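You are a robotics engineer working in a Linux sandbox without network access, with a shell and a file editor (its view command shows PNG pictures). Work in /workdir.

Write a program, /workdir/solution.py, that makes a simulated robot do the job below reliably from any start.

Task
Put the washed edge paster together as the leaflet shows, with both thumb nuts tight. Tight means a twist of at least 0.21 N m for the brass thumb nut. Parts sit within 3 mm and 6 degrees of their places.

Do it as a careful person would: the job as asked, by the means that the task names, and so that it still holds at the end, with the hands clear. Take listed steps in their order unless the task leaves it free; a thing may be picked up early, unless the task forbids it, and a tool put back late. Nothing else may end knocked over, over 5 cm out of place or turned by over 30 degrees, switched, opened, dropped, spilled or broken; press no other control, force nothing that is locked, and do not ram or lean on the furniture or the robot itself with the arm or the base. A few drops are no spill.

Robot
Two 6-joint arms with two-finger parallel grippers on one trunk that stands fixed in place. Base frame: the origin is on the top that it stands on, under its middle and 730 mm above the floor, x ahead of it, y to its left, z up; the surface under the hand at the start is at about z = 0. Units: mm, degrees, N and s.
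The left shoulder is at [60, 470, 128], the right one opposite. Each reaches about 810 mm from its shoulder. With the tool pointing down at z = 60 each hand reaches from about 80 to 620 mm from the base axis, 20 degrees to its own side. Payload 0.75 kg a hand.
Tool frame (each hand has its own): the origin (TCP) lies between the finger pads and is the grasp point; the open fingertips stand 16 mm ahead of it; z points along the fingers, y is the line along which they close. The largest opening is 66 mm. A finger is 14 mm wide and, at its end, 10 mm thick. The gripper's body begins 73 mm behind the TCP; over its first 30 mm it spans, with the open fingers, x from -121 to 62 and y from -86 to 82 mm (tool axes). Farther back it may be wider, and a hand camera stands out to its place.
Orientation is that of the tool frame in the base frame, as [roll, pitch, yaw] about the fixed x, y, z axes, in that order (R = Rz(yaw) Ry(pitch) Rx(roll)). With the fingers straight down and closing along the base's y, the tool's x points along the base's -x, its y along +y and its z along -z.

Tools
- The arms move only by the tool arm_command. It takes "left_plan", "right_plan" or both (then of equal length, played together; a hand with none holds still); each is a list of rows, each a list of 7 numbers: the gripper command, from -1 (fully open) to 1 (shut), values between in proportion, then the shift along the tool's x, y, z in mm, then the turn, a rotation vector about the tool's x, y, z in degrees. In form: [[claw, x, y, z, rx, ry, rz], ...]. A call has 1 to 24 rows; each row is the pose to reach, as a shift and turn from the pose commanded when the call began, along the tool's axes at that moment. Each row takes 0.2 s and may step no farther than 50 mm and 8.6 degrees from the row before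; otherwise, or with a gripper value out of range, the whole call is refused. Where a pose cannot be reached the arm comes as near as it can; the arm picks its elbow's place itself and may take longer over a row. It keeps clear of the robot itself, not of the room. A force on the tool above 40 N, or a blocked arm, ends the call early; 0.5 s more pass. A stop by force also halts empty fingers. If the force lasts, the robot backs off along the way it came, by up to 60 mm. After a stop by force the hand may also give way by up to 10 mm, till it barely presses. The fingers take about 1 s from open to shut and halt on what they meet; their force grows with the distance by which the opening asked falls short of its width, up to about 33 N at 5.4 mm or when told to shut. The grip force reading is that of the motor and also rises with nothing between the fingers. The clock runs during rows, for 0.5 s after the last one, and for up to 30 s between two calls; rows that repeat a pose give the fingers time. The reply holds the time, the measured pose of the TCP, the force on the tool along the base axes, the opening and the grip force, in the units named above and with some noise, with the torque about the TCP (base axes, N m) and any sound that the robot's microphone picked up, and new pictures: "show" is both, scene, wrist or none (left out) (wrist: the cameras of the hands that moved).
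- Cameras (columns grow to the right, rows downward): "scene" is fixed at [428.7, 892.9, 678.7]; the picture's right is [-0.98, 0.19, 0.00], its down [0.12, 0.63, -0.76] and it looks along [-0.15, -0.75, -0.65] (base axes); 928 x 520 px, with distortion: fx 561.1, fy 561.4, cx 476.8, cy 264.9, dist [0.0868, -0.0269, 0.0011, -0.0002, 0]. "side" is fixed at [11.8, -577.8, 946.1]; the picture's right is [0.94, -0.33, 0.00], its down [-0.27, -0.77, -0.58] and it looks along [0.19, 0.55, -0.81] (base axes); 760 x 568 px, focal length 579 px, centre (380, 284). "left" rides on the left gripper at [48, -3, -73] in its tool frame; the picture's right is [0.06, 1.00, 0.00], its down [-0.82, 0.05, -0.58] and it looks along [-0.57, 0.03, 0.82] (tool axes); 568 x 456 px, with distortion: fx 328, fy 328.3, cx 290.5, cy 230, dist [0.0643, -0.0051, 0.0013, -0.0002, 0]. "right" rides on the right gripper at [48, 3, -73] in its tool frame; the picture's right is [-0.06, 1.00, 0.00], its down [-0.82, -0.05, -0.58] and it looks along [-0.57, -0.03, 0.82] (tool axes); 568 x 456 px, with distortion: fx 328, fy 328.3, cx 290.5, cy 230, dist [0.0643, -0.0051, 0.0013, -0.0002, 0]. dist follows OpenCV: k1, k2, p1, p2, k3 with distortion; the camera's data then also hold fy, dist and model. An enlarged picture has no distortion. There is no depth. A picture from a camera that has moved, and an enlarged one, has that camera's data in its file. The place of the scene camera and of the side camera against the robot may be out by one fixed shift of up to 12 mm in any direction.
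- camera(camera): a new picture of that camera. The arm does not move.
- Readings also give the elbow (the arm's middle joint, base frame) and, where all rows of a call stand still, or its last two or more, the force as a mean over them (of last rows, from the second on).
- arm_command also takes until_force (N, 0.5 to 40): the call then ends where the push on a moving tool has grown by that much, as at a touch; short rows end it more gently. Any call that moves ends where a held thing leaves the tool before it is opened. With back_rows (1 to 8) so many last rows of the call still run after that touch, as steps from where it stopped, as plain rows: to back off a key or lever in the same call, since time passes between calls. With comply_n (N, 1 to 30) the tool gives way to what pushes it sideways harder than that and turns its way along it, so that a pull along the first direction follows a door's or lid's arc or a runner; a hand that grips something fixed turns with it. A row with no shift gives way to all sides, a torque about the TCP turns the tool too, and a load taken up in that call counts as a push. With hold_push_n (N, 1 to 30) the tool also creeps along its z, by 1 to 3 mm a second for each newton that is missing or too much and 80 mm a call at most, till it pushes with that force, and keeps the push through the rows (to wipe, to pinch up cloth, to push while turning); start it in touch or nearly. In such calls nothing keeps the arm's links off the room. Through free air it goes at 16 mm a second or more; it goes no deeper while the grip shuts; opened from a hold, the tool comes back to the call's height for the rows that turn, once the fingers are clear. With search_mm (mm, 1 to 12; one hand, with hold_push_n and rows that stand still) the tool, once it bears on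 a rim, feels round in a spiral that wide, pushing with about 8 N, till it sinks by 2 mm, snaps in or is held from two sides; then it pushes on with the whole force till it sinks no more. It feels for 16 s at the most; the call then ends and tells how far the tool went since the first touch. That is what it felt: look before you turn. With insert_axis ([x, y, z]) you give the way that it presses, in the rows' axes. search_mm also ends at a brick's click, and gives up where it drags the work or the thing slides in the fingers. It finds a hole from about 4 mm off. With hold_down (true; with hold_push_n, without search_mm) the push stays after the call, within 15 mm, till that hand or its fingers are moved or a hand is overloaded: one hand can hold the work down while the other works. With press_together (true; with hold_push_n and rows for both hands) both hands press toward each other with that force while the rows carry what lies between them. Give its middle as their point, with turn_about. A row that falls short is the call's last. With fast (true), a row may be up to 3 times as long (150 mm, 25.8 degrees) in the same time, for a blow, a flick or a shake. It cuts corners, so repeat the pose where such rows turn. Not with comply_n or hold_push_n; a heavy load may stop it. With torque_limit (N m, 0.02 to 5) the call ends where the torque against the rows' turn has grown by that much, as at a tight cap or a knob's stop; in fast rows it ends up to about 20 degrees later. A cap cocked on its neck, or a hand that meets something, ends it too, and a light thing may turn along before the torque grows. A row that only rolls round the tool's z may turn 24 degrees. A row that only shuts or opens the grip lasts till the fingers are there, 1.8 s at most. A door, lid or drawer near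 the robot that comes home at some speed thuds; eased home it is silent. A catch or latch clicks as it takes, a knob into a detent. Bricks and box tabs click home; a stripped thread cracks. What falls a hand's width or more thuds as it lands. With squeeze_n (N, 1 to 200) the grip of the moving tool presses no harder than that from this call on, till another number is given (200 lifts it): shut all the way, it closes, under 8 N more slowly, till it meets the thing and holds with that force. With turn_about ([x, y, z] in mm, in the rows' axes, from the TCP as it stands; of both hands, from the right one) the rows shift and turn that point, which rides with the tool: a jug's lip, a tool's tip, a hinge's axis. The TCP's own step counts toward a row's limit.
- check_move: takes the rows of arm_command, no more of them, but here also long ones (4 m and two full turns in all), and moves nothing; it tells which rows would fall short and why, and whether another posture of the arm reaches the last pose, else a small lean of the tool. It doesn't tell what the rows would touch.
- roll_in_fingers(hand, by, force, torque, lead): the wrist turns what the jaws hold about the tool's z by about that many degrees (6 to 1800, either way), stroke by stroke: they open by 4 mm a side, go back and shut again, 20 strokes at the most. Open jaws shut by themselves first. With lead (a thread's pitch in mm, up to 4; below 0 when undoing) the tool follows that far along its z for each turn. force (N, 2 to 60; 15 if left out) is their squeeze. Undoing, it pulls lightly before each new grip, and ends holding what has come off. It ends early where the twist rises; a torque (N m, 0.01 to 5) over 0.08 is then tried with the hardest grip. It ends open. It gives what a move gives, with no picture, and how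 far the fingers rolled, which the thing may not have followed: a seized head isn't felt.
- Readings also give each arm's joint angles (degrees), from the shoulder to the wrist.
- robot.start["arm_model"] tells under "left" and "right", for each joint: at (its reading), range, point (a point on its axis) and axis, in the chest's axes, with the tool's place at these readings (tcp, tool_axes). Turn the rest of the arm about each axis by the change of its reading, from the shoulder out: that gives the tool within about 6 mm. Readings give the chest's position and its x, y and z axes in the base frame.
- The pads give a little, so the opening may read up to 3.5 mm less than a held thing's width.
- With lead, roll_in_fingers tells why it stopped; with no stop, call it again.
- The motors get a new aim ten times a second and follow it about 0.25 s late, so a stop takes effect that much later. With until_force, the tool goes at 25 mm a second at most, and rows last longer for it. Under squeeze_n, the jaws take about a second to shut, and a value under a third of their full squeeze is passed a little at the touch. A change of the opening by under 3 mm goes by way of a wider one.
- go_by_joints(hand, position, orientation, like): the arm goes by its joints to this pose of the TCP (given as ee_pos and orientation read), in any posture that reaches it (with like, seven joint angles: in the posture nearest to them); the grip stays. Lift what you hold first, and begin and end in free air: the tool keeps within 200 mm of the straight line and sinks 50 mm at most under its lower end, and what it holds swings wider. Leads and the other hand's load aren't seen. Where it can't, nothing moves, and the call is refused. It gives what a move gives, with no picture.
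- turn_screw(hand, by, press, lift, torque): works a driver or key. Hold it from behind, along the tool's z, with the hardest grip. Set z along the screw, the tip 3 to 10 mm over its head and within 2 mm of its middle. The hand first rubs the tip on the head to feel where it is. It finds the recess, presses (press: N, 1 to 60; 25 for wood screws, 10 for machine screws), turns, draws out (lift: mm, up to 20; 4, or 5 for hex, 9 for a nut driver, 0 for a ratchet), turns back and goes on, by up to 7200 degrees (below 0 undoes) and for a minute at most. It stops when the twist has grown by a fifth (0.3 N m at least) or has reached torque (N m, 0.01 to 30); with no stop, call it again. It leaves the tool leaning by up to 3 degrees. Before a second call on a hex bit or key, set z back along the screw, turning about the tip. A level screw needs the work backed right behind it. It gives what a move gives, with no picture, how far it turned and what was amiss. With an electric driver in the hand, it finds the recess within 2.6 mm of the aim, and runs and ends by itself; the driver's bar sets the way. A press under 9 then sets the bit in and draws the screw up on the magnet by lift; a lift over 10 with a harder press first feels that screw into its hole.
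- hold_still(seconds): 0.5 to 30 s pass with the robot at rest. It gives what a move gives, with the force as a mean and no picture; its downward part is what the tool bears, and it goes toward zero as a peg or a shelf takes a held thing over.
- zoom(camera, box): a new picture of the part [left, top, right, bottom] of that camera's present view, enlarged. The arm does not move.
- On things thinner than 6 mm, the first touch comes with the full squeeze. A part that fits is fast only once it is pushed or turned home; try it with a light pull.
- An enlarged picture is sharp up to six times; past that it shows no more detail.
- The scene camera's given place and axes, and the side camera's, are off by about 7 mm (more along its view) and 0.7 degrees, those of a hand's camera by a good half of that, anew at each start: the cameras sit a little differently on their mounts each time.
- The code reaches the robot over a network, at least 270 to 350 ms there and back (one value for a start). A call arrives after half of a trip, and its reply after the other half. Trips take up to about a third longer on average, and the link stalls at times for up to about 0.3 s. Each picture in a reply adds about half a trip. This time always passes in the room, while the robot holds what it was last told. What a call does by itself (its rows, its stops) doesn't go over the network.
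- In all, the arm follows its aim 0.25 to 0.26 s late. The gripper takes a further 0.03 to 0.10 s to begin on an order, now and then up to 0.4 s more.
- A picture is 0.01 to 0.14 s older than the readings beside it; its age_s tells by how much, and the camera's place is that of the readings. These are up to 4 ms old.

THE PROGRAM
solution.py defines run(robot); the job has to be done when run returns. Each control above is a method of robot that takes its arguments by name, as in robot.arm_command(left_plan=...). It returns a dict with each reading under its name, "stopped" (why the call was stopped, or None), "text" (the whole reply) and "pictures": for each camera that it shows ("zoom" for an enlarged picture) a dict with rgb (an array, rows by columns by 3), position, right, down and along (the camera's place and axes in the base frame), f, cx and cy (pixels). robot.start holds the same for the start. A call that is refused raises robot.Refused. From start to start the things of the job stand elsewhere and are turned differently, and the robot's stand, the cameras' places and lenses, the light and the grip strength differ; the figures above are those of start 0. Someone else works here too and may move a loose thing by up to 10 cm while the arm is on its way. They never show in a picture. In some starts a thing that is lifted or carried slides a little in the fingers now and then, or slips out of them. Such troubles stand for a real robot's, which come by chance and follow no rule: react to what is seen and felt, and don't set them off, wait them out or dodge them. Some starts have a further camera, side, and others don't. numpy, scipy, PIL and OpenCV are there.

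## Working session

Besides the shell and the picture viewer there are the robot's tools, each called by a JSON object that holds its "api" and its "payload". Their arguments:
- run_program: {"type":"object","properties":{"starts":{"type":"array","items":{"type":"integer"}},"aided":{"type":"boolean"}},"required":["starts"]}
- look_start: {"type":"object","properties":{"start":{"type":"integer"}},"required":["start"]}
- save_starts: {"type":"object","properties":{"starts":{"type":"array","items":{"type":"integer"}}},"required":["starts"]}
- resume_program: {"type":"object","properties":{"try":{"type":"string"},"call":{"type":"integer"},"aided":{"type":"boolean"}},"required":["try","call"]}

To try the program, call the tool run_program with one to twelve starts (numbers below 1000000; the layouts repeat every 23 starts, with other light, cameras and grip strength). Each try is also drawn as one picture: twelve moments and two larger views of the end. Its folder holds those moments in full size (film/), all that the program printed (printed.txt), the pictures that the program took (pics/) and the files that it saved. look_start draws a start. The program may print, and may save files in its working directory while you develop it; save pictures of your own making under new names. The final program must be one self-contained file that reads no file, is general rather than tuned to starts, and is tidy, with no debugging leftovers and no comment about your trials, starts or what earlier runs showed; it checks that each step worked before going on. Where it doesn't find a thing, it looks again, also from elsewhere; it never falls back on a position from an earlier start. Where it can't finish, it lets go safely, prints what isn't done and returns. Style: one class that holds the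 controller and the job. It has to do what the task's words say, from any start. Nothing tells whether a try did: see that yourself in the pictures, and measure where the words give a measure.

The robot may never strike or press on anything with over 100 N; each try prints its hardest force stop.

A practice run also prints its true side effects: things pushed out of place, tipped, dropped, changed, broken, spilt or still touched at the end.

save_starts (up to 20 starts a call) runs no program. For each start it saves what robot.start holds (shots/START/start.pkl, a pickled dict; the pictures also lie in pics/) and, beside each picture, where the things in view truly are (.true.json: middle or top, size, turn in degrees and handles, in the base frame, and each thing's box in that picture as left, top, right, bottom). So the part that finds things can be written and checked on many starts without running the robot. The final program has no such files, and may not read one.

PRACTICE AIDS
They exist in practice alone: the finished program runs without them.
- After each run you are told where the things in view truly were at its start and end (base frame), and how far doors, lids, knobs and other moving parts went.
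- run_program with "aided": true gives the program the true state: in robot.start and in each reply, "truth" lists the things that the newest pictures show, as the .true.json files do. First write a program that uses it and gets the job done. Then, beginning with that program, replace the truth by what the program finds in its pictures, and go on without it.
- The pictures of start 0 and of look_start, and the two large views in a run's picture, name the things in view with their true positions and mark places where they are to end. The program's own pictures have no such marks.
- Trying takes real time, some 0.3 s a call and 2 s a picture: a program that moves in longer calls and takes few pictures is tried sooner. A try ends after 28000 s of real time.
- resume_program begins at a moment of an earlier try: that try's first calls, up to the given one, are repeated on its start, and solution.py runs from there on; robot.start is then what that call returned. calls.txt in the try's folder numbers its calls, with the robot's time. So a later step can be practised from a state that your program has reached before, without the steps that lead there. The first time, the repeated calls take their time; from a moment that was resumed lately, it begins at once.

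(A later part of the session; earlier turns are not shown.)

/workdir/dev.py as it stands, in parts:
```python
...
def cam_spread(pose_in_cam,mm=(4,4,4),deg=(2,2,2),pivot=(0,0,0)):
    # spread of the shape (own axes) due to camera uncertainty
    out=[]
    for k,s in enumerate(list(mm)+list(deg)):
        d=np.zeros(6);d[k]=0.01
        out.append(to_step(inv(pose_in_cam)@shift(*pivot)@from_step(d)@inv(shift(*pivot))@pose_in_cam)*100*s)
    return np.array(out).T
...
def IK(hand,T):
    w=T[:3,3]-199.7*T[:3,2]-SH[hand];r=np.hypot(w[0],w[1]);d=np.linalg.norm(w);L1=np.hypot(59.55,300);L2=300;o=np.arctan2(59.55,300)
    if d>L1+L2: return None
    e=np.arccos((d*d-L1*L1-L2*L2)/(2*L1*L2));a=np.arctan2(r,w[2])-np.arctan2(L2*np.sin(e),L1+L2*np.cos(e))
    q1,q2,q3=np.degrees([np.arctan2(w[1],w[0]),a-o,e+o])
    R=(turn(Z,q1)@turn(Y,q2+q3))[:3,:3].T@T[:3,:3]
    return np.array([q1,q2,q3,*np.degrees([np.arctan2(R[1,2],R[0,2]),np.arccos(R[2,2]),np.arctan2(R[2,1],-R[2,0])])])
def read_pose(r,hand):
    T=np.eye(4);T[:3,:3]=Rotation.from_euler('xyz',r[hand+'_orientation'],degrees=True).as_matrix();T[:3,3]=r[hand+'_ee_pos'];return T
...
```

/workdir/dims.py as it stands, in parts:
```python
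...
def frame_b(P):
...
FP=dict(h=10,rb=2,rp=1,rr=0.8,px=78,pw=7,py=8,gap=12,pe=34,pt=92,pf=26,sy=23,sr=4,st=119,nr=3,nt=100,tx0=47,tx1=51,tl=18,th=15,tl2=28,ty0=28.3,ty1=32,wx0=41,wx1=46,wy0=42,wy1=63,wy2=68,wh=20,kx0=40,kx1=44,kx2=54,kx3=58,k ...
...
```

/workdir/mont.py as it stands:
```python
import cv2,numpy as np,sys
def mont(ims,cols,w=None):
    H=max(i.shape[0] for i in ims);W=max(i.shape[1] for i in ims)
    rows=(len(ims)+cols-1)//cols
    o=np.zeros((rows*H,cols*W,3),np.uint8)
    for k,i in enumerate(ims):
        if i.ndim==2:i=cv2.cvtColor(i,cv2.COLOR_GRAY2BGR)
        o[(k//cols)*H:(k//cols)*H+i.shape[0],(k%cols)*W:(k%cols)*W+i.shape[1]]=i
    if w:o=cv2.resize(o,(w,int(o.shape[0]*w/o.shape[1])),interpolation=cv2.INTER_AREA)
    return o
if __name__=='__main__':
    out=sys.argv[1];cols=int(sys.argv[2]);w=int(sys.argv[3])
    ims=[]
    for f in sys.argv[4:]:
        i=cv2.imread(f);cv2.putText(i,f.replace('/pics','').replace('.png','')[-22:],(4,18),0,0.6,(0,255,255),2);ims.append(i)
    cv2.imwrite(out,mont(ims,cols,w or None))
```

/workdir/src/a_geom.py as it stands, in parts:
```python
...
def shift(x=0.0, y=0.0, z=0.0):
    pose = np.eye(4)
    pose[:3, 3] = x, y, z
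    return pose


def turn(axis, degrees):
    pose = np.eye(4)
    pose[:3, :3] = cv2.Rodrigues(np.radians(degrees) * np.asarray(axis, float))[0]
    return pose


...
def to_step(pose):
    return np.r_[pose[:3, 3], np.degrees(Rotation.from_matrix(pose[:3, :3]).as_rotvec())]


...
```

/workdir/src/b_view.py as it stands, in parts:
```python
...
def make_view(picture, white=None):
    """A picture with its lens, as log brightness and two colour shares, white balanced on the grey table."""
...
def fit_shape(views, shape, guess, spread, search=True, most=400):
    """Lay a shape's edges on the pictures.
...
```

{"api": "run_program", "payload": {"starts": [1,7,22], "aided": true}}

```text
start 1: the program ran to its end; ended at 191 s after 152 calls; force stops 0; side effects: none; picture: runs/007_start1/film.png
truly, at the start (base frame, mm): edge paster frame middle [258.0, 18.0, 59.0], turned -174.0 degrees; white paste trough middle [294.0, 238.0, 13.0], turned 25.0 degrees; brass bearing middle [377.0, 366.0, 12.0], turned 37.0 degrees; blue bearing middle [167.0, 364.0, 17.0], turned -93.0 degrees; keeper plate middle [425.0, -7.0, 6.0], turned 124.0 degrees; brass bearing middle [477.0, 65.0, 12.0], turned -82.0 degrees; blue bearing middle [404.0, 167.0, 17.0], turned 2.0 degrees; keeper plate middle [200.0, -279.0, 6.0], turned -2.0 degrees; steel paste roller middle [394.0, -250.0, 34.0], turned -84.0 degrees; grey rubber roller middle [188.0, -175.0, 15.0], turned 178.0 degrees; red paste wiper middle [196.0, 202.0, 38.0], turned -109.0 degrees; yellow feed table middle [426.0, 255.0, 39.0], turned 19.0 degrees; brass thumb nut middle [305.0, -253.0, 9.0], turned -25.0 degrees; brass thumb nut middle [218.0, -108.0, 9.0], turned -156.0 degrees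; roller cradle middle [428.0, -236.0, 18.0], turned -84.0 degrees; leaflet middle [624.0, 6.0, 133.0], turned -90.0 degrees
truly, at the end (base frame, mm): edge paster frame middle [258.0, 18.0, 59.0], turned -174.0 degrees; white paste trough middle [294.0, 238.0, 13.0], turned 25.0 degrees; brass bearing middle [377.0, 366.0, 12.0], turned 37.0 degrees; blue bearing middle [167.0, 364.0, 17.0], turned -93.0 degrees; keeper plate middle [425.0, -7.0, 6.0], turned 124.0 degrees; brass bearing middle [477.0, 65.0, 12.0], turned -82.0 degrees; blue bearing middle [404.0, 167.0, 17.0], turned 2.0 degrees; keeper plate middle [200.0, -279.0, 6.0], turned -2.0 degrees; steel paste roller middle [394.0, -250.0, 34.0], turned -84.0 degrees; grey rubber roller middle [188.0, -175.0, 15.0], turned 178.0 degrees; red paste wiper middle [196.0, 202.0, 38.0], turned -109.0 degrees; yellow feed table middle [426.0, 255.0, 39.0], turned 19.0 degrees; brass thumb nut middle [305.0, -253.0, 9.0], turned -25.0 degrees; brass thumb nut middle [218.0, -108.0, 9.0], turned -156.0 degrees; leaflet middle [624.0, 6.0, 133.0], turned -90.0 degrees; roller cradle middle [428.0, -236.0, 18.0], turned -84.0 degrees
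real 219.74446082115173 1797857159.9430017 1797857379.687465

start 7: the program ran to its end; ended at 186 s after 152 calls; force stops 1, the hardest at 40 N; side effects: wr base is still touched; picture: runs/007_start7/film.png
truly, at the start (base frame, mm): edge paster frame middle [273.0, 30.0, 59.0], turned -84.0 degrees; white paste trough middle [323.0, 211.0, 13.0], turned -137.0 degrees; brass bearing middle [106.0, 115.0, 12.0], turned -137.0 degrees; blue bearing middle [460.0, 172.0, 17.0], turned -15.0 degrees; keeper plate middle [98.0, -148.0, 6.0], turned 147.0 degrees; brass bearing middle [432.0, 106.0, 12.0], turned -115.0 degrees; blue bearing middle [236.0, 441.0, 17.0], turned 174.0 degrees; keeper plate middle [453.0, -172.0, 6.0], turned 122.0 degrees; steel paste roller middle [515.0, -338.0, 26.0], turned -29.0 degrees; grey rubber roller middle [188.0, -289.0, 15.0], turned 51.0 degrees; red paste wiper middle [289.0, 321.0, 38.0], turned 142.0 degrees; yellow feed table middle [468.0, 333.0, 39.0], turned -123.0 degrees; brass thumb nut middle [377.0, -154.0, 9.0], turned -80.0 degrees; brass thumb nut middle [139.0, -272.0, 9.0], turned -27.0 degrees; roller cradle middle [420.0, -310.0, 18.0], turned -90.0 degrees; leaflet middle [625.0, 33.0, 133.0], turned -90.0 degrees
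truly, at the end (base frame, mm): edge paster frame middle [272.0, 32.0, 59.0], turned -84.0 degrees; white paste trough middle [323.0, 211.0, 13.0], turned -137.0 degrees; brass bearing middle [106.0, 115.0, 12.0], turned -137.0 degrees; blue bearing middle [460.0, 172.0, 17.0], turned -15.0 degrees; keeper plate middle [98.0, -148.0, 6.0], turned 147.0 degrees; brass bearing middle [432.0, 106.0, 12.0], turned -115.0 degrees; blue bearing middle [236.0, 441.0, 17.0], turned 174.0 degrees; keeper plate middle [453.0, -172.0, 6.0], turned 122.0 degrees; steel paste roller middle [515.0, -338.0, 26.0], turned -29.0 degrees; grey rubber roller middle [188.0, -289.0, 15.0], turned 51.0 degrees; red paste wiper middle [289.0, 321.0, 38.0], turned 142.0 degrees; yellow feed table middle [468.0, 333.0, 39.0], turned -123.0 degrees; brass thumb nut middle [377.0, -154.0, 9.0], turned -80.0 degrees; brass thumb nut middle [139.0, -272.0, 9.0], turned -27.0 degrees; roller cradle middle [420.0, -310.0, 18.0], turned -90.0 degrees; leaflet middle [625.0, 33.0, 133.0], turned -90.0 degrees
real 211.0115087032318 1797857159.8437867 1797857370.8552976

start 22: the program ran to its end; ended at 193 s after 152 calls; force stops 0; side effects: none; picture: runs/007_start22/film.png
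truly, at the start (base frame, mm): edge paster frame middle [294.0, 24.0, 59.0], turned -85.0 degrees; white paste trough middle [104.0, 13.0, 13.0], turned -62.0 degrees; brass bearing middle [361.0, 276.0, 12.0], turned -27.0 degrees; blue bearing middle [325.0, 367.0, 17.0], turned -69.0 degrees; keeper plate middle [439.0, 101.0, 6.0], turned 49.0 degrees; brass bearing middle [92.0, 171.0, 12.0], turned -122.0 degrees; blue bearing middle [285.0, 233.0, 17.0], turned -70.0 degrees; keeper plate middle [439.0, -109.0, 6.0], turned -145.0 degrees; steel paste roller middle [388.0, -281.0, 34.0], turned -74.0 degrees; grey rubber roller middle [204.0, -291.0, 15.0], turned 122.0 degrees; red paste wiper middle [407.0, 402.0, 38.0], turned -80.0 degrees; yellow feed table middle [543.0, 302.0, 39.0], turned -25.0 degrees; brass thumb nut middle [194.0, -343.0, 9.0], turned -2.0 degrees; brass thumb nut middle [163.0, -96.0, 9.0], turned 111.0 degrees; roller cradle middle [419.0, -262.0, 18.0], turned -74.0 degrees; leaflet middle [616.0, -10.0, 133.0], turned -89.0 degrees
truly, at the end (base frame, mm): edge paster frame middle [294.0, 24.0, 59.0], turned -85.0 degrees; white paste trough middle [104.0, 13.0, 13.0], turned -62.0 degrees; brass bearing middle [361.0, 276.0, 12.0], turned -27.0 degrees; blue bearing middle [325.0, 367.0, 17.0], turned -69.0 degrees; keeper plate middle [439.0, 101.0, 6.0], turned 49.0 degrees; brass bearing middle [92.0, 171.0, 12.0], turned -122.0 degrees; blue bearing middle [285.0, 233.0, 17.0], turned -70.0 degrees; keeper plate middle [439.0, -109.0, 6.0], turned -145.0 degrees; steel paste roller middle [388.0, -281.0, 34.0], turned -74.0 degrees; grey rubber roller middle [204.0, -291.0, 15.0], turned 122.0 degrees; red paste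 wiper middle [407.0, 402.0, 38.0], turned -80.0 degrees; yellow feed table middle [543.0, 302.0, 39.0], turned -25.0 degrees; brass thumb nut middle [194.0, -343.0, 9.0], turned -2.0 degrees; brass thumb nut middle [163.0, -96.0, 9.0], turned 111.0 degrees; leaflet middle [616.0, -10.0, 133.0], turned -89.0 degrees; roller cradle middle [419.0, -262.0, 18.0], turned -74.0 degrees
real 212.0796914100647 1797857160.7251153 1797857372.8048096
```

```bash
cd /workdir; ls runs
```

```text
003_start8
004_start8
005_start1
006_start1
006_start22
006_start7
007_start1
007_start22
007_start7
```

```bash
cd /workdir; cat > t5.py <<'E'
exec(open('/workdir/dev.py').read())
tr,log=pickle.load(open('runs/007_start1/log.pkl','rb'))
q0=None
for k,e in enumerate(log[:79]):
    qc=IK(e[1],e[2]);qm=IK(e[1],read_pose(e[3],e[1]))
    if q0 is None:q0=qm;print(qm)
    j=max(k-1,0)//13
    print(j,'cmd %.2f meas %.2f'%((qc-q0)[j],(qm-q0)[j]),'lag',qc-qm,e[3][e[1]+'_wrist_force'],e[3]['t'])
E
python3 t5.py
```

```text
[57.68 19.23 71.87 -0.12 91.02 37.86]
0 cmd -0.23 meas 0.00 lag [-0.23 -1.93  0.25  0.12 -0.45 -0.41] [6.4, 10.7, 2.8] 3.2
0 cmd 1.77 meas 1.71 lag [ 0.06 -1.79 -0.04  0.13 -0.3  -0.12] [5.0, 8.5, 2.6] 4.2
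0 cmd 2.07 meas 1.88 lag [ 0.19 -1.72 -0.08  0.13 -0.32 -0.09] [4.0, 8.1, 1.7] 5.2
0 cmd 2.37 meas 2.24 lag [ 0.14 -1.72 -0.1   0.13 -0.3  -0.14] [4.1, 5.8, 0.5] 6.3
0 cmd 2.07 meas 2.26 lag [-0.18 -1.7  -0.1   0.13 -0.33 -0.16] [3.9, 8.3, 1.1] 7.3
0 cmd 1.77 meas 2.02 lag [-0.24 -1.68 -0.14  0.14 -0.3  -0.02] [0.4, -0.4, -3.1] 8.4
0 cmd 1.47 meas 1.67 lag [-0.19 -1.7  -0.03  0.14 -0.39 -0.07] [2.9, 5.9, 0.0] 9.4
0 cmd 1.17 meas 1.28 lag [-0.11 -1.63 -0.09  0.06 -0.33  0.11] [2.8, 5.0, -0.1] 10.5
0 cmd 0.87 meas 1.14 lag [-0.26 -1.65 -0.05  0.06 -0.36  0.05] [3.7, 6.0, 0.6] 11.5
0 cmd 0.57 meas 0.76 lag [-0.19 -1.61 -0.04  0.06 -0.41  0.13] [2.1, 3.8, -0.8] 12.6
0 cmd -0.93 meas -0.83 lag [-0.09 -1.6  -0.09  0.06 -0.37  0.13] [7.4, 10.7, 3.3] 13.6
0 cmd -0.43 meas -0.55 lag [ 0.12 -1.6  -0.1   0.06 -0.37 -0.06] [3.8, 6.0, 1.2] 14.6
0 cmd 0.07 meas -0.07 lag [ 0.14 -1.62 -0.05  0.06 -0.4  -0.04] [0.9, 1.3, -1.5] 15.7
0 cmd 0.57 meas 0.41 lag [ 0.17 -1.54 -0.12  0.12 -0.32 -0.11] [3.7, 5.3, -0.1] 16.7
1 cmd 0.07 meas 0.29 lag [ 0.13 -0.22 -0.2   0.13 -0.2  -0.14] [-0.5, -0.9, 2.1] 17.8
1 cmd 0.37 meas 0.56 lag [ 0.12 -0.19 -0.13  0.11  0.13 -0.15] [-0.3, 1.8, 4.1] 18.8
1 cmd 0.67 meas 0.93 lag [ 0.12 -0.26 -0.17  0.1   0.05 -0.14] [-1.6, -2.4, -0.1] 19.9
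1 cmd 0.37 meas 0.91 lag [ 0.12 -0.54 -0.24  0.12 -0.04 -0.14] [-3.1, -5.1, -1.3] 20.9
1 cmd 0.07 meas 0.94 lag [ 0.03 -0.87 -0.23  0.13 -0.17 -0.22] [-0.4, -0.1, 0.0] 21.9
1 cmd -0.23 meas 0.89 lag [ 0.01 -1.12 -0.33  0.1   0.17 -0.16] [4.2, 5.9, 2.6] 23.0
1 cmd -0.53 meas 0.89 lag [ 0.01 -1.42 -0.33  0.1   0.17 -0.16] [3.3, 4.2, 0.5] 24.0
1 cmd -0.83 meas 0.88 lag [-0.01 -1.71 -0.3   0.12 -0.01 -0.17] [1.7, 3.0, -2.0] 25.1
1 cmd -1.13 meas 0.77 lag [ 0.02 -1.89 -0.27 -0.04 -0.04 -0.14] [4.5, 8.0, 0.3] 26.1
1 cmd -2.63 meas -0.81 lag [-0.03 -1.82 -0.3   0.1   0.08 -0.22] [4.3, 7.0, 0.7] 27.2
1 cmd -2.13 meas -0.78 lag [-0.03 -1.35 -0.32  0.1   0.12 -0.22] [4.6, 8.6, 3.0] 28.2
1 cmd -1.63 meas -0.80 lag [-0.02 -0.83 -0.34  0.1   0.13 -0.21] [2.3, 3.5, 1.2] 29.2
1 cmd -1.13 meas -0.82 lag [-0.04 -0.31 -0.4   0.1   0.16 -0.23] [1.1, 0.7, 3.1] 30.3
2 cmd 2.25 meas 2.34 lag [-0.   -0.27 -0.09  0.1   0.17 -0.27] [1.1, 2.3, 3.3] 31.3
2 cmd 2.55 meas 2.54 lag [ 0.01 -0.35  0.02  0.07  0.09 -0.24] [0.7, 1.0, 2.2] 32.4
2 cmd 2.85 meas 2.94 lag [-0.01 -0.36 -0.08  0.12  0.08 -0.26] [1.4, 1.3, 2.0] 33.4
2 cmd 2.55 meas 3.07 lag [-0.02 -0.49 -0.52  0.12 -0.15 -0.25] [-3.7, -7.2, -2.4] 34.5
2 cmd 2.25 meas 3.01 lag [-0.01 -0.52 -0.75 -0.1  -0.15 -0.23] [-1.6, -2.4, 0.1] 35.5
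2 cmd 1.95 meas 2.95 lag [-0.03 -0.52 -1.   -0.06  0.02 -0.26] [-0.5, -2.6, -0.4] 36.5
2 cmd 1.65 meas 2.49 lag [-0.   -0.54 -0.83 -0.11 -0.01 -0.25] [-5.7, -8.6, -4.2] 37.6
2 cmd 1.35 meas 2.13 lag [ 0.01 -0.58 -0.78  0.09 -0.22 -0.24] [-3.0, -4.2, -2.0] 38.6
2 cmd 1.05 meas 1.97 lag [ 0.02 -0.55 -0.92  0.05 -0.13 -0.24] [-4.4, -6.4, -2.5] 39.7
2 cmd -0.45 meas 0.52 lag [-0.06 -0.53 -0.96  0.08 -0.11 -0.24] [-4.2, -5.1, -3.3] 40.7
2 cmd 0.05 meas 0.37 lag [-0.05 -0.59 -0.32  0.08 -0.2  -0.24] [0.1, -1.8, 0.9] 41.8
2 cmd 0.55 meas 0.79 lag [-0.02 -0.55 -0.24  0.11 -0.09 -0.2 ] [3.2, 4.8, 2.5] 42.8
2 cmd 1.05 meas 1.41 lag [-0.02 -0.56 -0.36  0.03  0.09 -0.19] [3.3, 4.6, 3.4] 43.9
3 cmd 3.12 meas 3.00 lag [ 0.   -0.54 -0.5   0.13  0.06 -0.18] [2.0, 3.4, 1.6] 44.9
3 cmd 3.57 meas 3.50 lag [-0.03 -0.53 -0.54  0.07  0.1  -0.22] [0.5, 1.3, 1.6] 46.0
3 cmd 4.02 meas 3.92 lag [ 0.   -0.56 -0.54  0.1   0.07 -0.2 ] [-1.7, -1.5, -0.7] 47.0
3 cmd 3.57 meas 3.92 lag [ 0.   -0.56 -0.56 -0.35  0.09 -0.2 ] [2.0, 4.1, 1.6] 48.0
3 cmd 3.12 meas 3.48 lag [-0.01 -0.61 -0.43 -0.36 -0.08 -0.21] [-2.3, -1.2, -1.8] 49.1
3 cmd 2.67 meas 2.84 lag [-0.01 -0.57 -0.54 -0.17  0.   -0.19] [0.7, 1.7, 1.0] 50.1
3 cmd 2.22 meas 2.46 lag [ 0.01 -0.59 -0.49 -0.24 -0.19 -0.17] [-5.4, -7.8, -3.8] 51.2
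3 cmd 1.77 meas 1.83 lag [-0.02 -0.61 -0.45 -0.05 -0.19 -0.29] [-1.6, -1.7, 1.1] 52.2
3 cmd 1.32 meas 1.77 lag [-0.03 -0.57 -0.52 -0.44 -0.09 -0.3 ] [-2.7, -3.0, 0.8] 53.3
3 cmd -0.93 meas -0.75 lag [-0.01 -0.62 -0.43 -0.18 -0.16  0.02] [-1.3, -3.2, -1.1] 54.3
3 cmd -0.18 meas -0.39 lag [-0.02 -0.58 -0.47  0.21 -0.14  0.01] [-5.4, -7.4, -4.3] 55.4
3 cmd 0.57 meas 0.47 lag [-0.04 -0.59 -0.45  0.1  -0.12 -0.  ] [-0.8, -0.4, 0.6] 56.5
3 cmd 1.32 meas 0.97 lag [-0.02 -0.62 -0.42  0.35 -0.11  0.01] [-3.0, -6.0, -2.3] 57.5
4 cmd 2.55 meas 2.38 lag [-0.02 -0.67 -0.32  0.07  0.17  0.07] [0.0, 0.2, -0.6] 58.6
4 cmd 3.00 meas 2.43 lag [-0.02 -0.63 -0.39 -0.    0.57 -0.02] [0.8, 1.3, 0.4] 59.6
4 cmd 3.45 meas 3.46 lag [ 0.04 -0.67 -0.33 -0.01 -0.01  0.07] [-1.4, -3.6, -1.7] 60.7
4 cmd 3.00 meas 3.46 lag [ 0.04 -0.67 -0.33 -0.01 -0.46  0.07] [-2.2, -4.4, -1.9] 61.7
4 cmd 2.55 meas 2.92 lag [ 0.   -0.64 -0.4  -0.01 -0.37  0.01] [-0.2, -1.1, 0.5] 62.8
4 cmd 2.10 meas 2.44 lag [ 0.   -0.61 -0.41  0.01 -0.34  0.1 ] [-0.8, -3.1, -0.5] 63.8
4 cmd 1.65 meas 2.15 lag [-0.   -0.69 -0.26  0.03 -0.5   0.08] [-3.6, -6.4, -2.9] 64.9
4 cmd 1.20 meas 1.64 lag [-0.02 -0.66 -0.3   0.03 -0.44  0.04] [-0.9, -0.8, 0.5] 65.9
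4 cmd 0.75 meas 1.04 lag [-0.01 -0.71 -0.21  0.02 -0.29  0.04] [0.7, -1.2, 1.7] 67.0
4 cmd -1.50 meas -1.20 lag [-0.01 -0.67 -0.29 -0.06 -0.29  0.01] [-0.1, 0.1, 0.9] 68.0
4 cmd -0.75 meas -0.84 lag [-0.   -0.69 -0.27 -0.08  0.09  0.02] [-1.1, -1.5, 0.1] 69.0
4 cmd 0.00 meas -0.08 lag [-0.03 -0.73 -0.25 -0.05  0.08  0.01] [-0.8, -1.4, 0.3] 70.1
4 cmd 0.75 meas 0.56 lag [ 0.02 -0.74 -0.25 -0.03  0.2   0.06] [-0.9, -0.6, 0.7] 71.1
5 cmd 2.59 meas 2.54 lag [-0.   -0.75 -0.29 -0.03 -0.23  0.06] [0.4, 0.1, 0.5] 72.3
5 cmd 3.04 meas 2.83 lag [ 0.01 -0.73 -0.32 -0.07 -0.07  0.21] [0.8, 1.1, 1.0] 73.3
5 cmd 3.49 meas 3.22 lag [ 0.02 -0.73 -0.35 -0.09 -0.04  0.28] [-0.5, -1.4, -0.5] 74.4
5 cmd 3.04 meas 3.22 lag [ 0.02 -0.73 -0.35 -0.09 -0.04 -0.17] [-1.1, -0.5, 0.6] 75.4
5 cmd 2.59 meas 2.94 lag [ 0.   -0.72 -0.38 -0.07 -0.02 -0.34] [-0.5, -2.4, 0.5] 76.5
5 cmd 2.14 meas 2.55 lag [-0.01 -0.73 -0.37 -0.05 -0.03 -0.41] [0.2, -1.8, 0.9] 77.5
5 cmd 1.69 meas 2.16 lag [-0.02 -0.74 -0.36 -0.02 -0.04 -0.47] [-0.1, -1.1, 0.1] 78.5
5 cmd 1.24 meas 1.26 lag [-0.02 -0.7  -0.41 -0.04  0.02 -0.01] [1.1, 1.2, 1.4] 79.6
5 cmd 0.79 meas 0.87 lag [-0.03 -0.71 -0.42 -0.01  0.02 -0.07] [1.9, 1.6, 0.9] 80.6
5 cmd -1.46 meas -1.15 lag [-0.01 -0.75 -0.38 -0.01 -0.04 -0.31] [-2.4, -2.1, -1.8] 81.7
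5 cmd -0.71 meas -0.82 lag [-0.03 -0.7  -0.43  0.03  0.05  0.12] [0.8, 0.0, -0.1] 82.7
5 cmd 0.04 meas -0.21 lag [-0.05 -0.74 -0.37  0.06 -0.01  0.25] [-0.4, -0.2, 0.5] 83.8
5 cmd 0.79 meas 0.76 lag [-0.02 -0.72 -0.41 -0.    0.03  0.03] [-0.6, -1.1, 0.7] 84.8
```

```bash
cd /workdir; cat >> dims.py <<'E'
FP.update(h=14,rb=3,rp=1,rr=0.4,px=78,pw=6.15,py=7.8,gap=11.9,pe=33.7,pt=93,pf=34.3,sy=23.1,sr=4,st=119,nr=2.95,nt=101.7,tx0=46.5,tx1=50.6,tl=17.8,th=22,tl2=29.8,ty0=28.15,ty1=31.9,wx0=40.6,wx1=45.6,wy0=42.1,wy1=62.4,wy2=67.4,wh=26.3,kx0=40.5,kx1=44.6,kx2=53.6,kx3=57.6,ky0=-73.4,ky1=-69.9,ky2=-26.8,ky3=-22.9,kh=26,vy0=39.8,vy1=43.2,vh=22.2)
E
cat > t6.py <<'E'
exec(open('/workdir/dims.py').read())
sh=frame_b(FP);out={}
for s in (1,7,22):
    tr,log=pickle.load(open(f'runs/007_start{s}/log.pkl','rb'))
    T=shift(*tr['centre'][:2],0)@turn(Z,tr['yaw']);out[s]=[]
    if s==1:
        for e in log[14:24]:print(e[3]['right_joint angles'],IK('right',read_pose(e[3],'right')))
    for e in log:
        if e[0]!='pic':continue
        v=make_view(e[4]);g=inv(v.pose)@T
        f=fit_shape([(v,np.eye(4),[])],sh,g,cam_spread(g,(4,4,4),(2,2,2.5),(0,0,-100)))
        cam=T@inv(f.pose)
        out[s].append(dict(hand=e[1],cmd=e[2],r=e[3],nom=v.pose,cam=cam,support=f.support,count=f.count,pic=e[4],pose=f.pose,cov=f.covariance,T=T))
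    print(s,np.round([d['support'] for d in out[s]],2))
pickle.dump(out,open('v/cal.pkl','wb'))
for d in out[1]:print(d['hand'],IK(d['hand'],read_pose(d['r'],d['hand'])).round(),to_step(inv(d['nom'])@d['cam']),d['count'])
E
python3 t6.py
```

```text
[58.1, 19.6, 0.0, 72.3, -0.1, 90.9, 37.5] [58.12 19.52 72.33 -0.13 90.77 37.59]
[58.1, 19.8, 0.0, 72.3, -0.1, 90.5, 37.5] [58.13 19.79 72.25 -0.11 90.44 37.6 ]
[58.1, 20.2, 0.0, 72.3, -0.1, 90.5, 37.5] [58.13 20.16 72.3  -0.1  90.52 37.59]
[58.1, 20.2, 0.0, 72.3, -0.1, 90.7, 37.5] [58.13 20.14 72.37 -0.12 90.61 37.59]
[58.2, 20.2, 0.0, 72.3, -0.1, 90.8, 37.6] [58.22 20.17 72.35 -0.13 90.74 37.67]
[58.2, 20.2, 0.0, 72.3, -0.1, 90.5, 37.6] [58.24 20.12 72.46 -0.1  90.41 37.61]
[58.2, 20.2, 0.0, 72.4, -0.1, 90.5, 37.6] [58.24 20.12 72.46 -0.1  90.41 37.61]
[58.2, 20.2, 0.0, 72.4, -0.1, 90.7, 37.6] [58.26 20.11 72.43 -0.12 90.58 37.62]
[58.2, 20.0, 0.0, 72.4, 0.0, 90.7, 37.6] [58.23 20.   72.39  0.04 90.61 37.59]
[58.2, 18.4, 0.0, 72.4, -0.1, 90.6, 37.6] [58.28 18.42 72.43 -0.1  90.49 37.67]
1 [0.61 0.69 0.66 0.73 0.71 0.74 0.64 0.65 0.82 0.58 0.64 0.71 0.68 0.72 0.75 0.72 0.72 0.52 0.69 0.7  0.64 0.63 0.62 0.75 0.75 0.77 0.68 0.74 0.75 0.61 0.77
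 0.74 0.64 0.76 0.68 0.7  0.63 0.66 0.74 0.74 0.78 0.72]
7 [0.75 0.72 0.77 0.74 0.74 0.67 0.79 0.77 0.76 0.67 0.7  0.54 0.68 0.76 0.63 0.74 0.77 0.76 0.68 0.6  0.65 0.67 0.62 0.64 0.86 0.9  0.79 0.85 0.83 0.75 0.85
 0.82 0.69 0.75 0.79 0.57 0.58 0.51 0.76 0.7  0.63 0.75]
22 [0.72 0.7  0.66 0.7  0.5  0.77 0.44 0.49 0.49 0.48 0.46 0.61 0.77 0.78 0.67 0.41 0.41 0.56 0.75 0.79 0.48 0.76 0.73 0.59 0.63 0.65 0.67 0.7  0.66 0.72 0.76
 0.74 0.6  0.73 0.81 0.75 0.66 0.56 0.69 0.82 0.78 0.64]
right [74. 18. 78.  7. 72. 36.] [ 4.49 -0.72  6.28 -2.23  1.36 -2.79] 400
right [72. 19. 80.  5. 74. 33.] [ 4.55 -0.8   6.28 -2.3   1.22 -2.82] 400
right [ 65.   5.  86.  -2.  80. -26.] [-0.59  4.16  7.33 -0.82 -0.26 -3.51] 400
right [66. 30. 62. 15. 97. 64.] [ 5.06 -4.47  5.21 -2.45  1.22 -1.56] 400
right [64. 32. 63. 17. 95. 66.] [ 3.81 -5.18  5.24 -2.45  1.47 -1.67] 400
right [ 70.  21.  77.  -2.  66. 110.] [ 0.33 -5.97  0.49 -1.06  3.4  -1.54] 400
right [ 71.  25.  61.   3.  74. 118.] [ 0.   -6.08  1.02 -0.79  3.19 -1.22] 400
right [ 73.  25.  61.   5.  73. 120.] [ 1.79 -5.41  1.12 -0.6   2.85 -1.22] 400
right [ 61.  40.  44.  21. 103. -65.] [-4.81  2.39  8.91  0.63 -0.14 -2.51] 400
right [ 59.  30.  63.  10. 107.  -5.] [ 3.01  2.94  7.84 -1.02 -0.61 -2.78] 400
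right [ 61.  30.  62.   8. 108.  -7.] [ 2.7   3.55  6.95 -0.98 -0.6  -2.78] 400
right [68. 22. 73.  4. 72. 40.] [ 5.13 -0.7   5.8  -2.12  1.26 -2.68] 400
right [79. 24. 74. -9. 68. 85.] [ 4.35 -3.65  1.16 -1.73  3.01 -1.7 ] 400
right [ 77.  24.  75. -11.  70.  87.] [ 4.35 -3.44  0.75 -1.81  2.96 -1.64] 400
right [ 82.  43.  36. -24. 102. 141.] [-0.35 -3.57 -4.19 -0.06  2.92 -0.06] 400
right [ 79.  15.  80. -11.  64.  67.] [ 6.96 -1.64  3.12 -2.05  2.34 -2.21] 400
right [ 80.  13.  79. -13.  66.  69.] [ 7.16 -1.19  3.51 -1.99  2.34 -2.13] 400
right [ 68.  28.  64. -21.  98. -30.] [ 1.38  5.41  3.59 -0.77 -1.25 -3.11] 400
right [ 61.  12.  89.   8.  67. -60.] [-1.93  3.02  8.3   0.3   0.06 -3.79] 400
right [ 59.  10.  92.  10.  65. -58.] [-1.5   2.77  8.21  0.22  0.14 -3.77] 400
right [ 66.  44.  29.  15. 112.   1.] [ 2.57  3.11  9.4  -1.34 -0.26 -2.08] 400
left [-44.  18.  75. -16.  81. 103.] [-6.05 -0.66  0.02 -0.62  1.47  0.33] 400
left [-45.  18.  74. -15.  79. 101.] [-5.61 -0.49  0.05 -0.67  1.41  0.24] 400
left [-71.  31.  56.   6.  89. -79.] [-4.33 -1.02 -1.18  0.66 -1.19 -1.26] 400
left [-74.  16.  87.  22.  66.  77.] [-6.46 -0.72  2.21 -1.17  1.01  0.08] 400
left [-72.  14.  90.  20.  67.  75.] [-6.74 -0.91  2.29 -1.23  1.03  0.08] 400
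left [-68.  37.  51.  13. 109.   1.] [-6.31 -2.57  2.5  -1.23 -0.76 -0.56] 400
left [-69.  31.  63. -12.  89. -74.] [-4.73 -2.34 -0.47  0.37 -1.2  -1.16] 400
left [-67.  29.  62. -14.  91. -72.] [-5.09 -2.17 -0.22  0.38 -1.12 -1.15] 400
left [ -67.   31.   46.   -4.   90. -132.] [-3.13 -0.86 -1.6   1.33 -0.42 -0.54] 400
left [-60.  -0.  99. -14.  64. -14.] [-6.39 -1.18  0.01 -1.05 -0.56 -1.19] 400
left [-62.   1. 101. -12.  62. -15.] [-6.3  -1.37  0.21 -1.03 -0.56 -1.23] 400
left [-64.  19.  77.   1.  68.  77.] [-6.66 -0.59  1.53 -1.11  1.21  0.1 ] 400
left [-72.  33.  52.   9. 104.  -3.] [-6.39 -2.75  1.34 -1.28 -0.81 -0.68] 400
left [-74.  35.  53.  10. 102.  -6.] [-6.46 -2.88  1.43 -1.25 -0.82 -0.7 ] 400
left [ -60.   35.   55.  -15.   87. -113.] [-4.29 -0.77 -1.06  1.19 -0.63 -0.8 ] 400
left [-63.   7.  89.   9.  69.  70.] [-6.42  0.23  1.91 -1.04  0.94 -0.13] 400
left [-61.   7.  91.  11.  71.  68.] [-6.08 -1.6   1.48 -1.39  0.9  -0.  ] 400
left [ -75.   18.   70.    7.   80. -126.] [-3.2  -0.26 -1.    1.39 -0.4  -0.79] 400
left [-72.  18.  83.  -8.  78. -71.] [-5.51 -3.07 -0.67  0.2  -0.92 -1.25] 400
left [-69.  15.  86.  -7.  75. -69.] [-5.03 -2.79 -0.24  0.13 -1.   -1.3 ] 400
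left [-61.  25.  57.  -1.  79. 151.] [-3.67 -1.14 -0.34  0.37  1.09  0.42] 400
```

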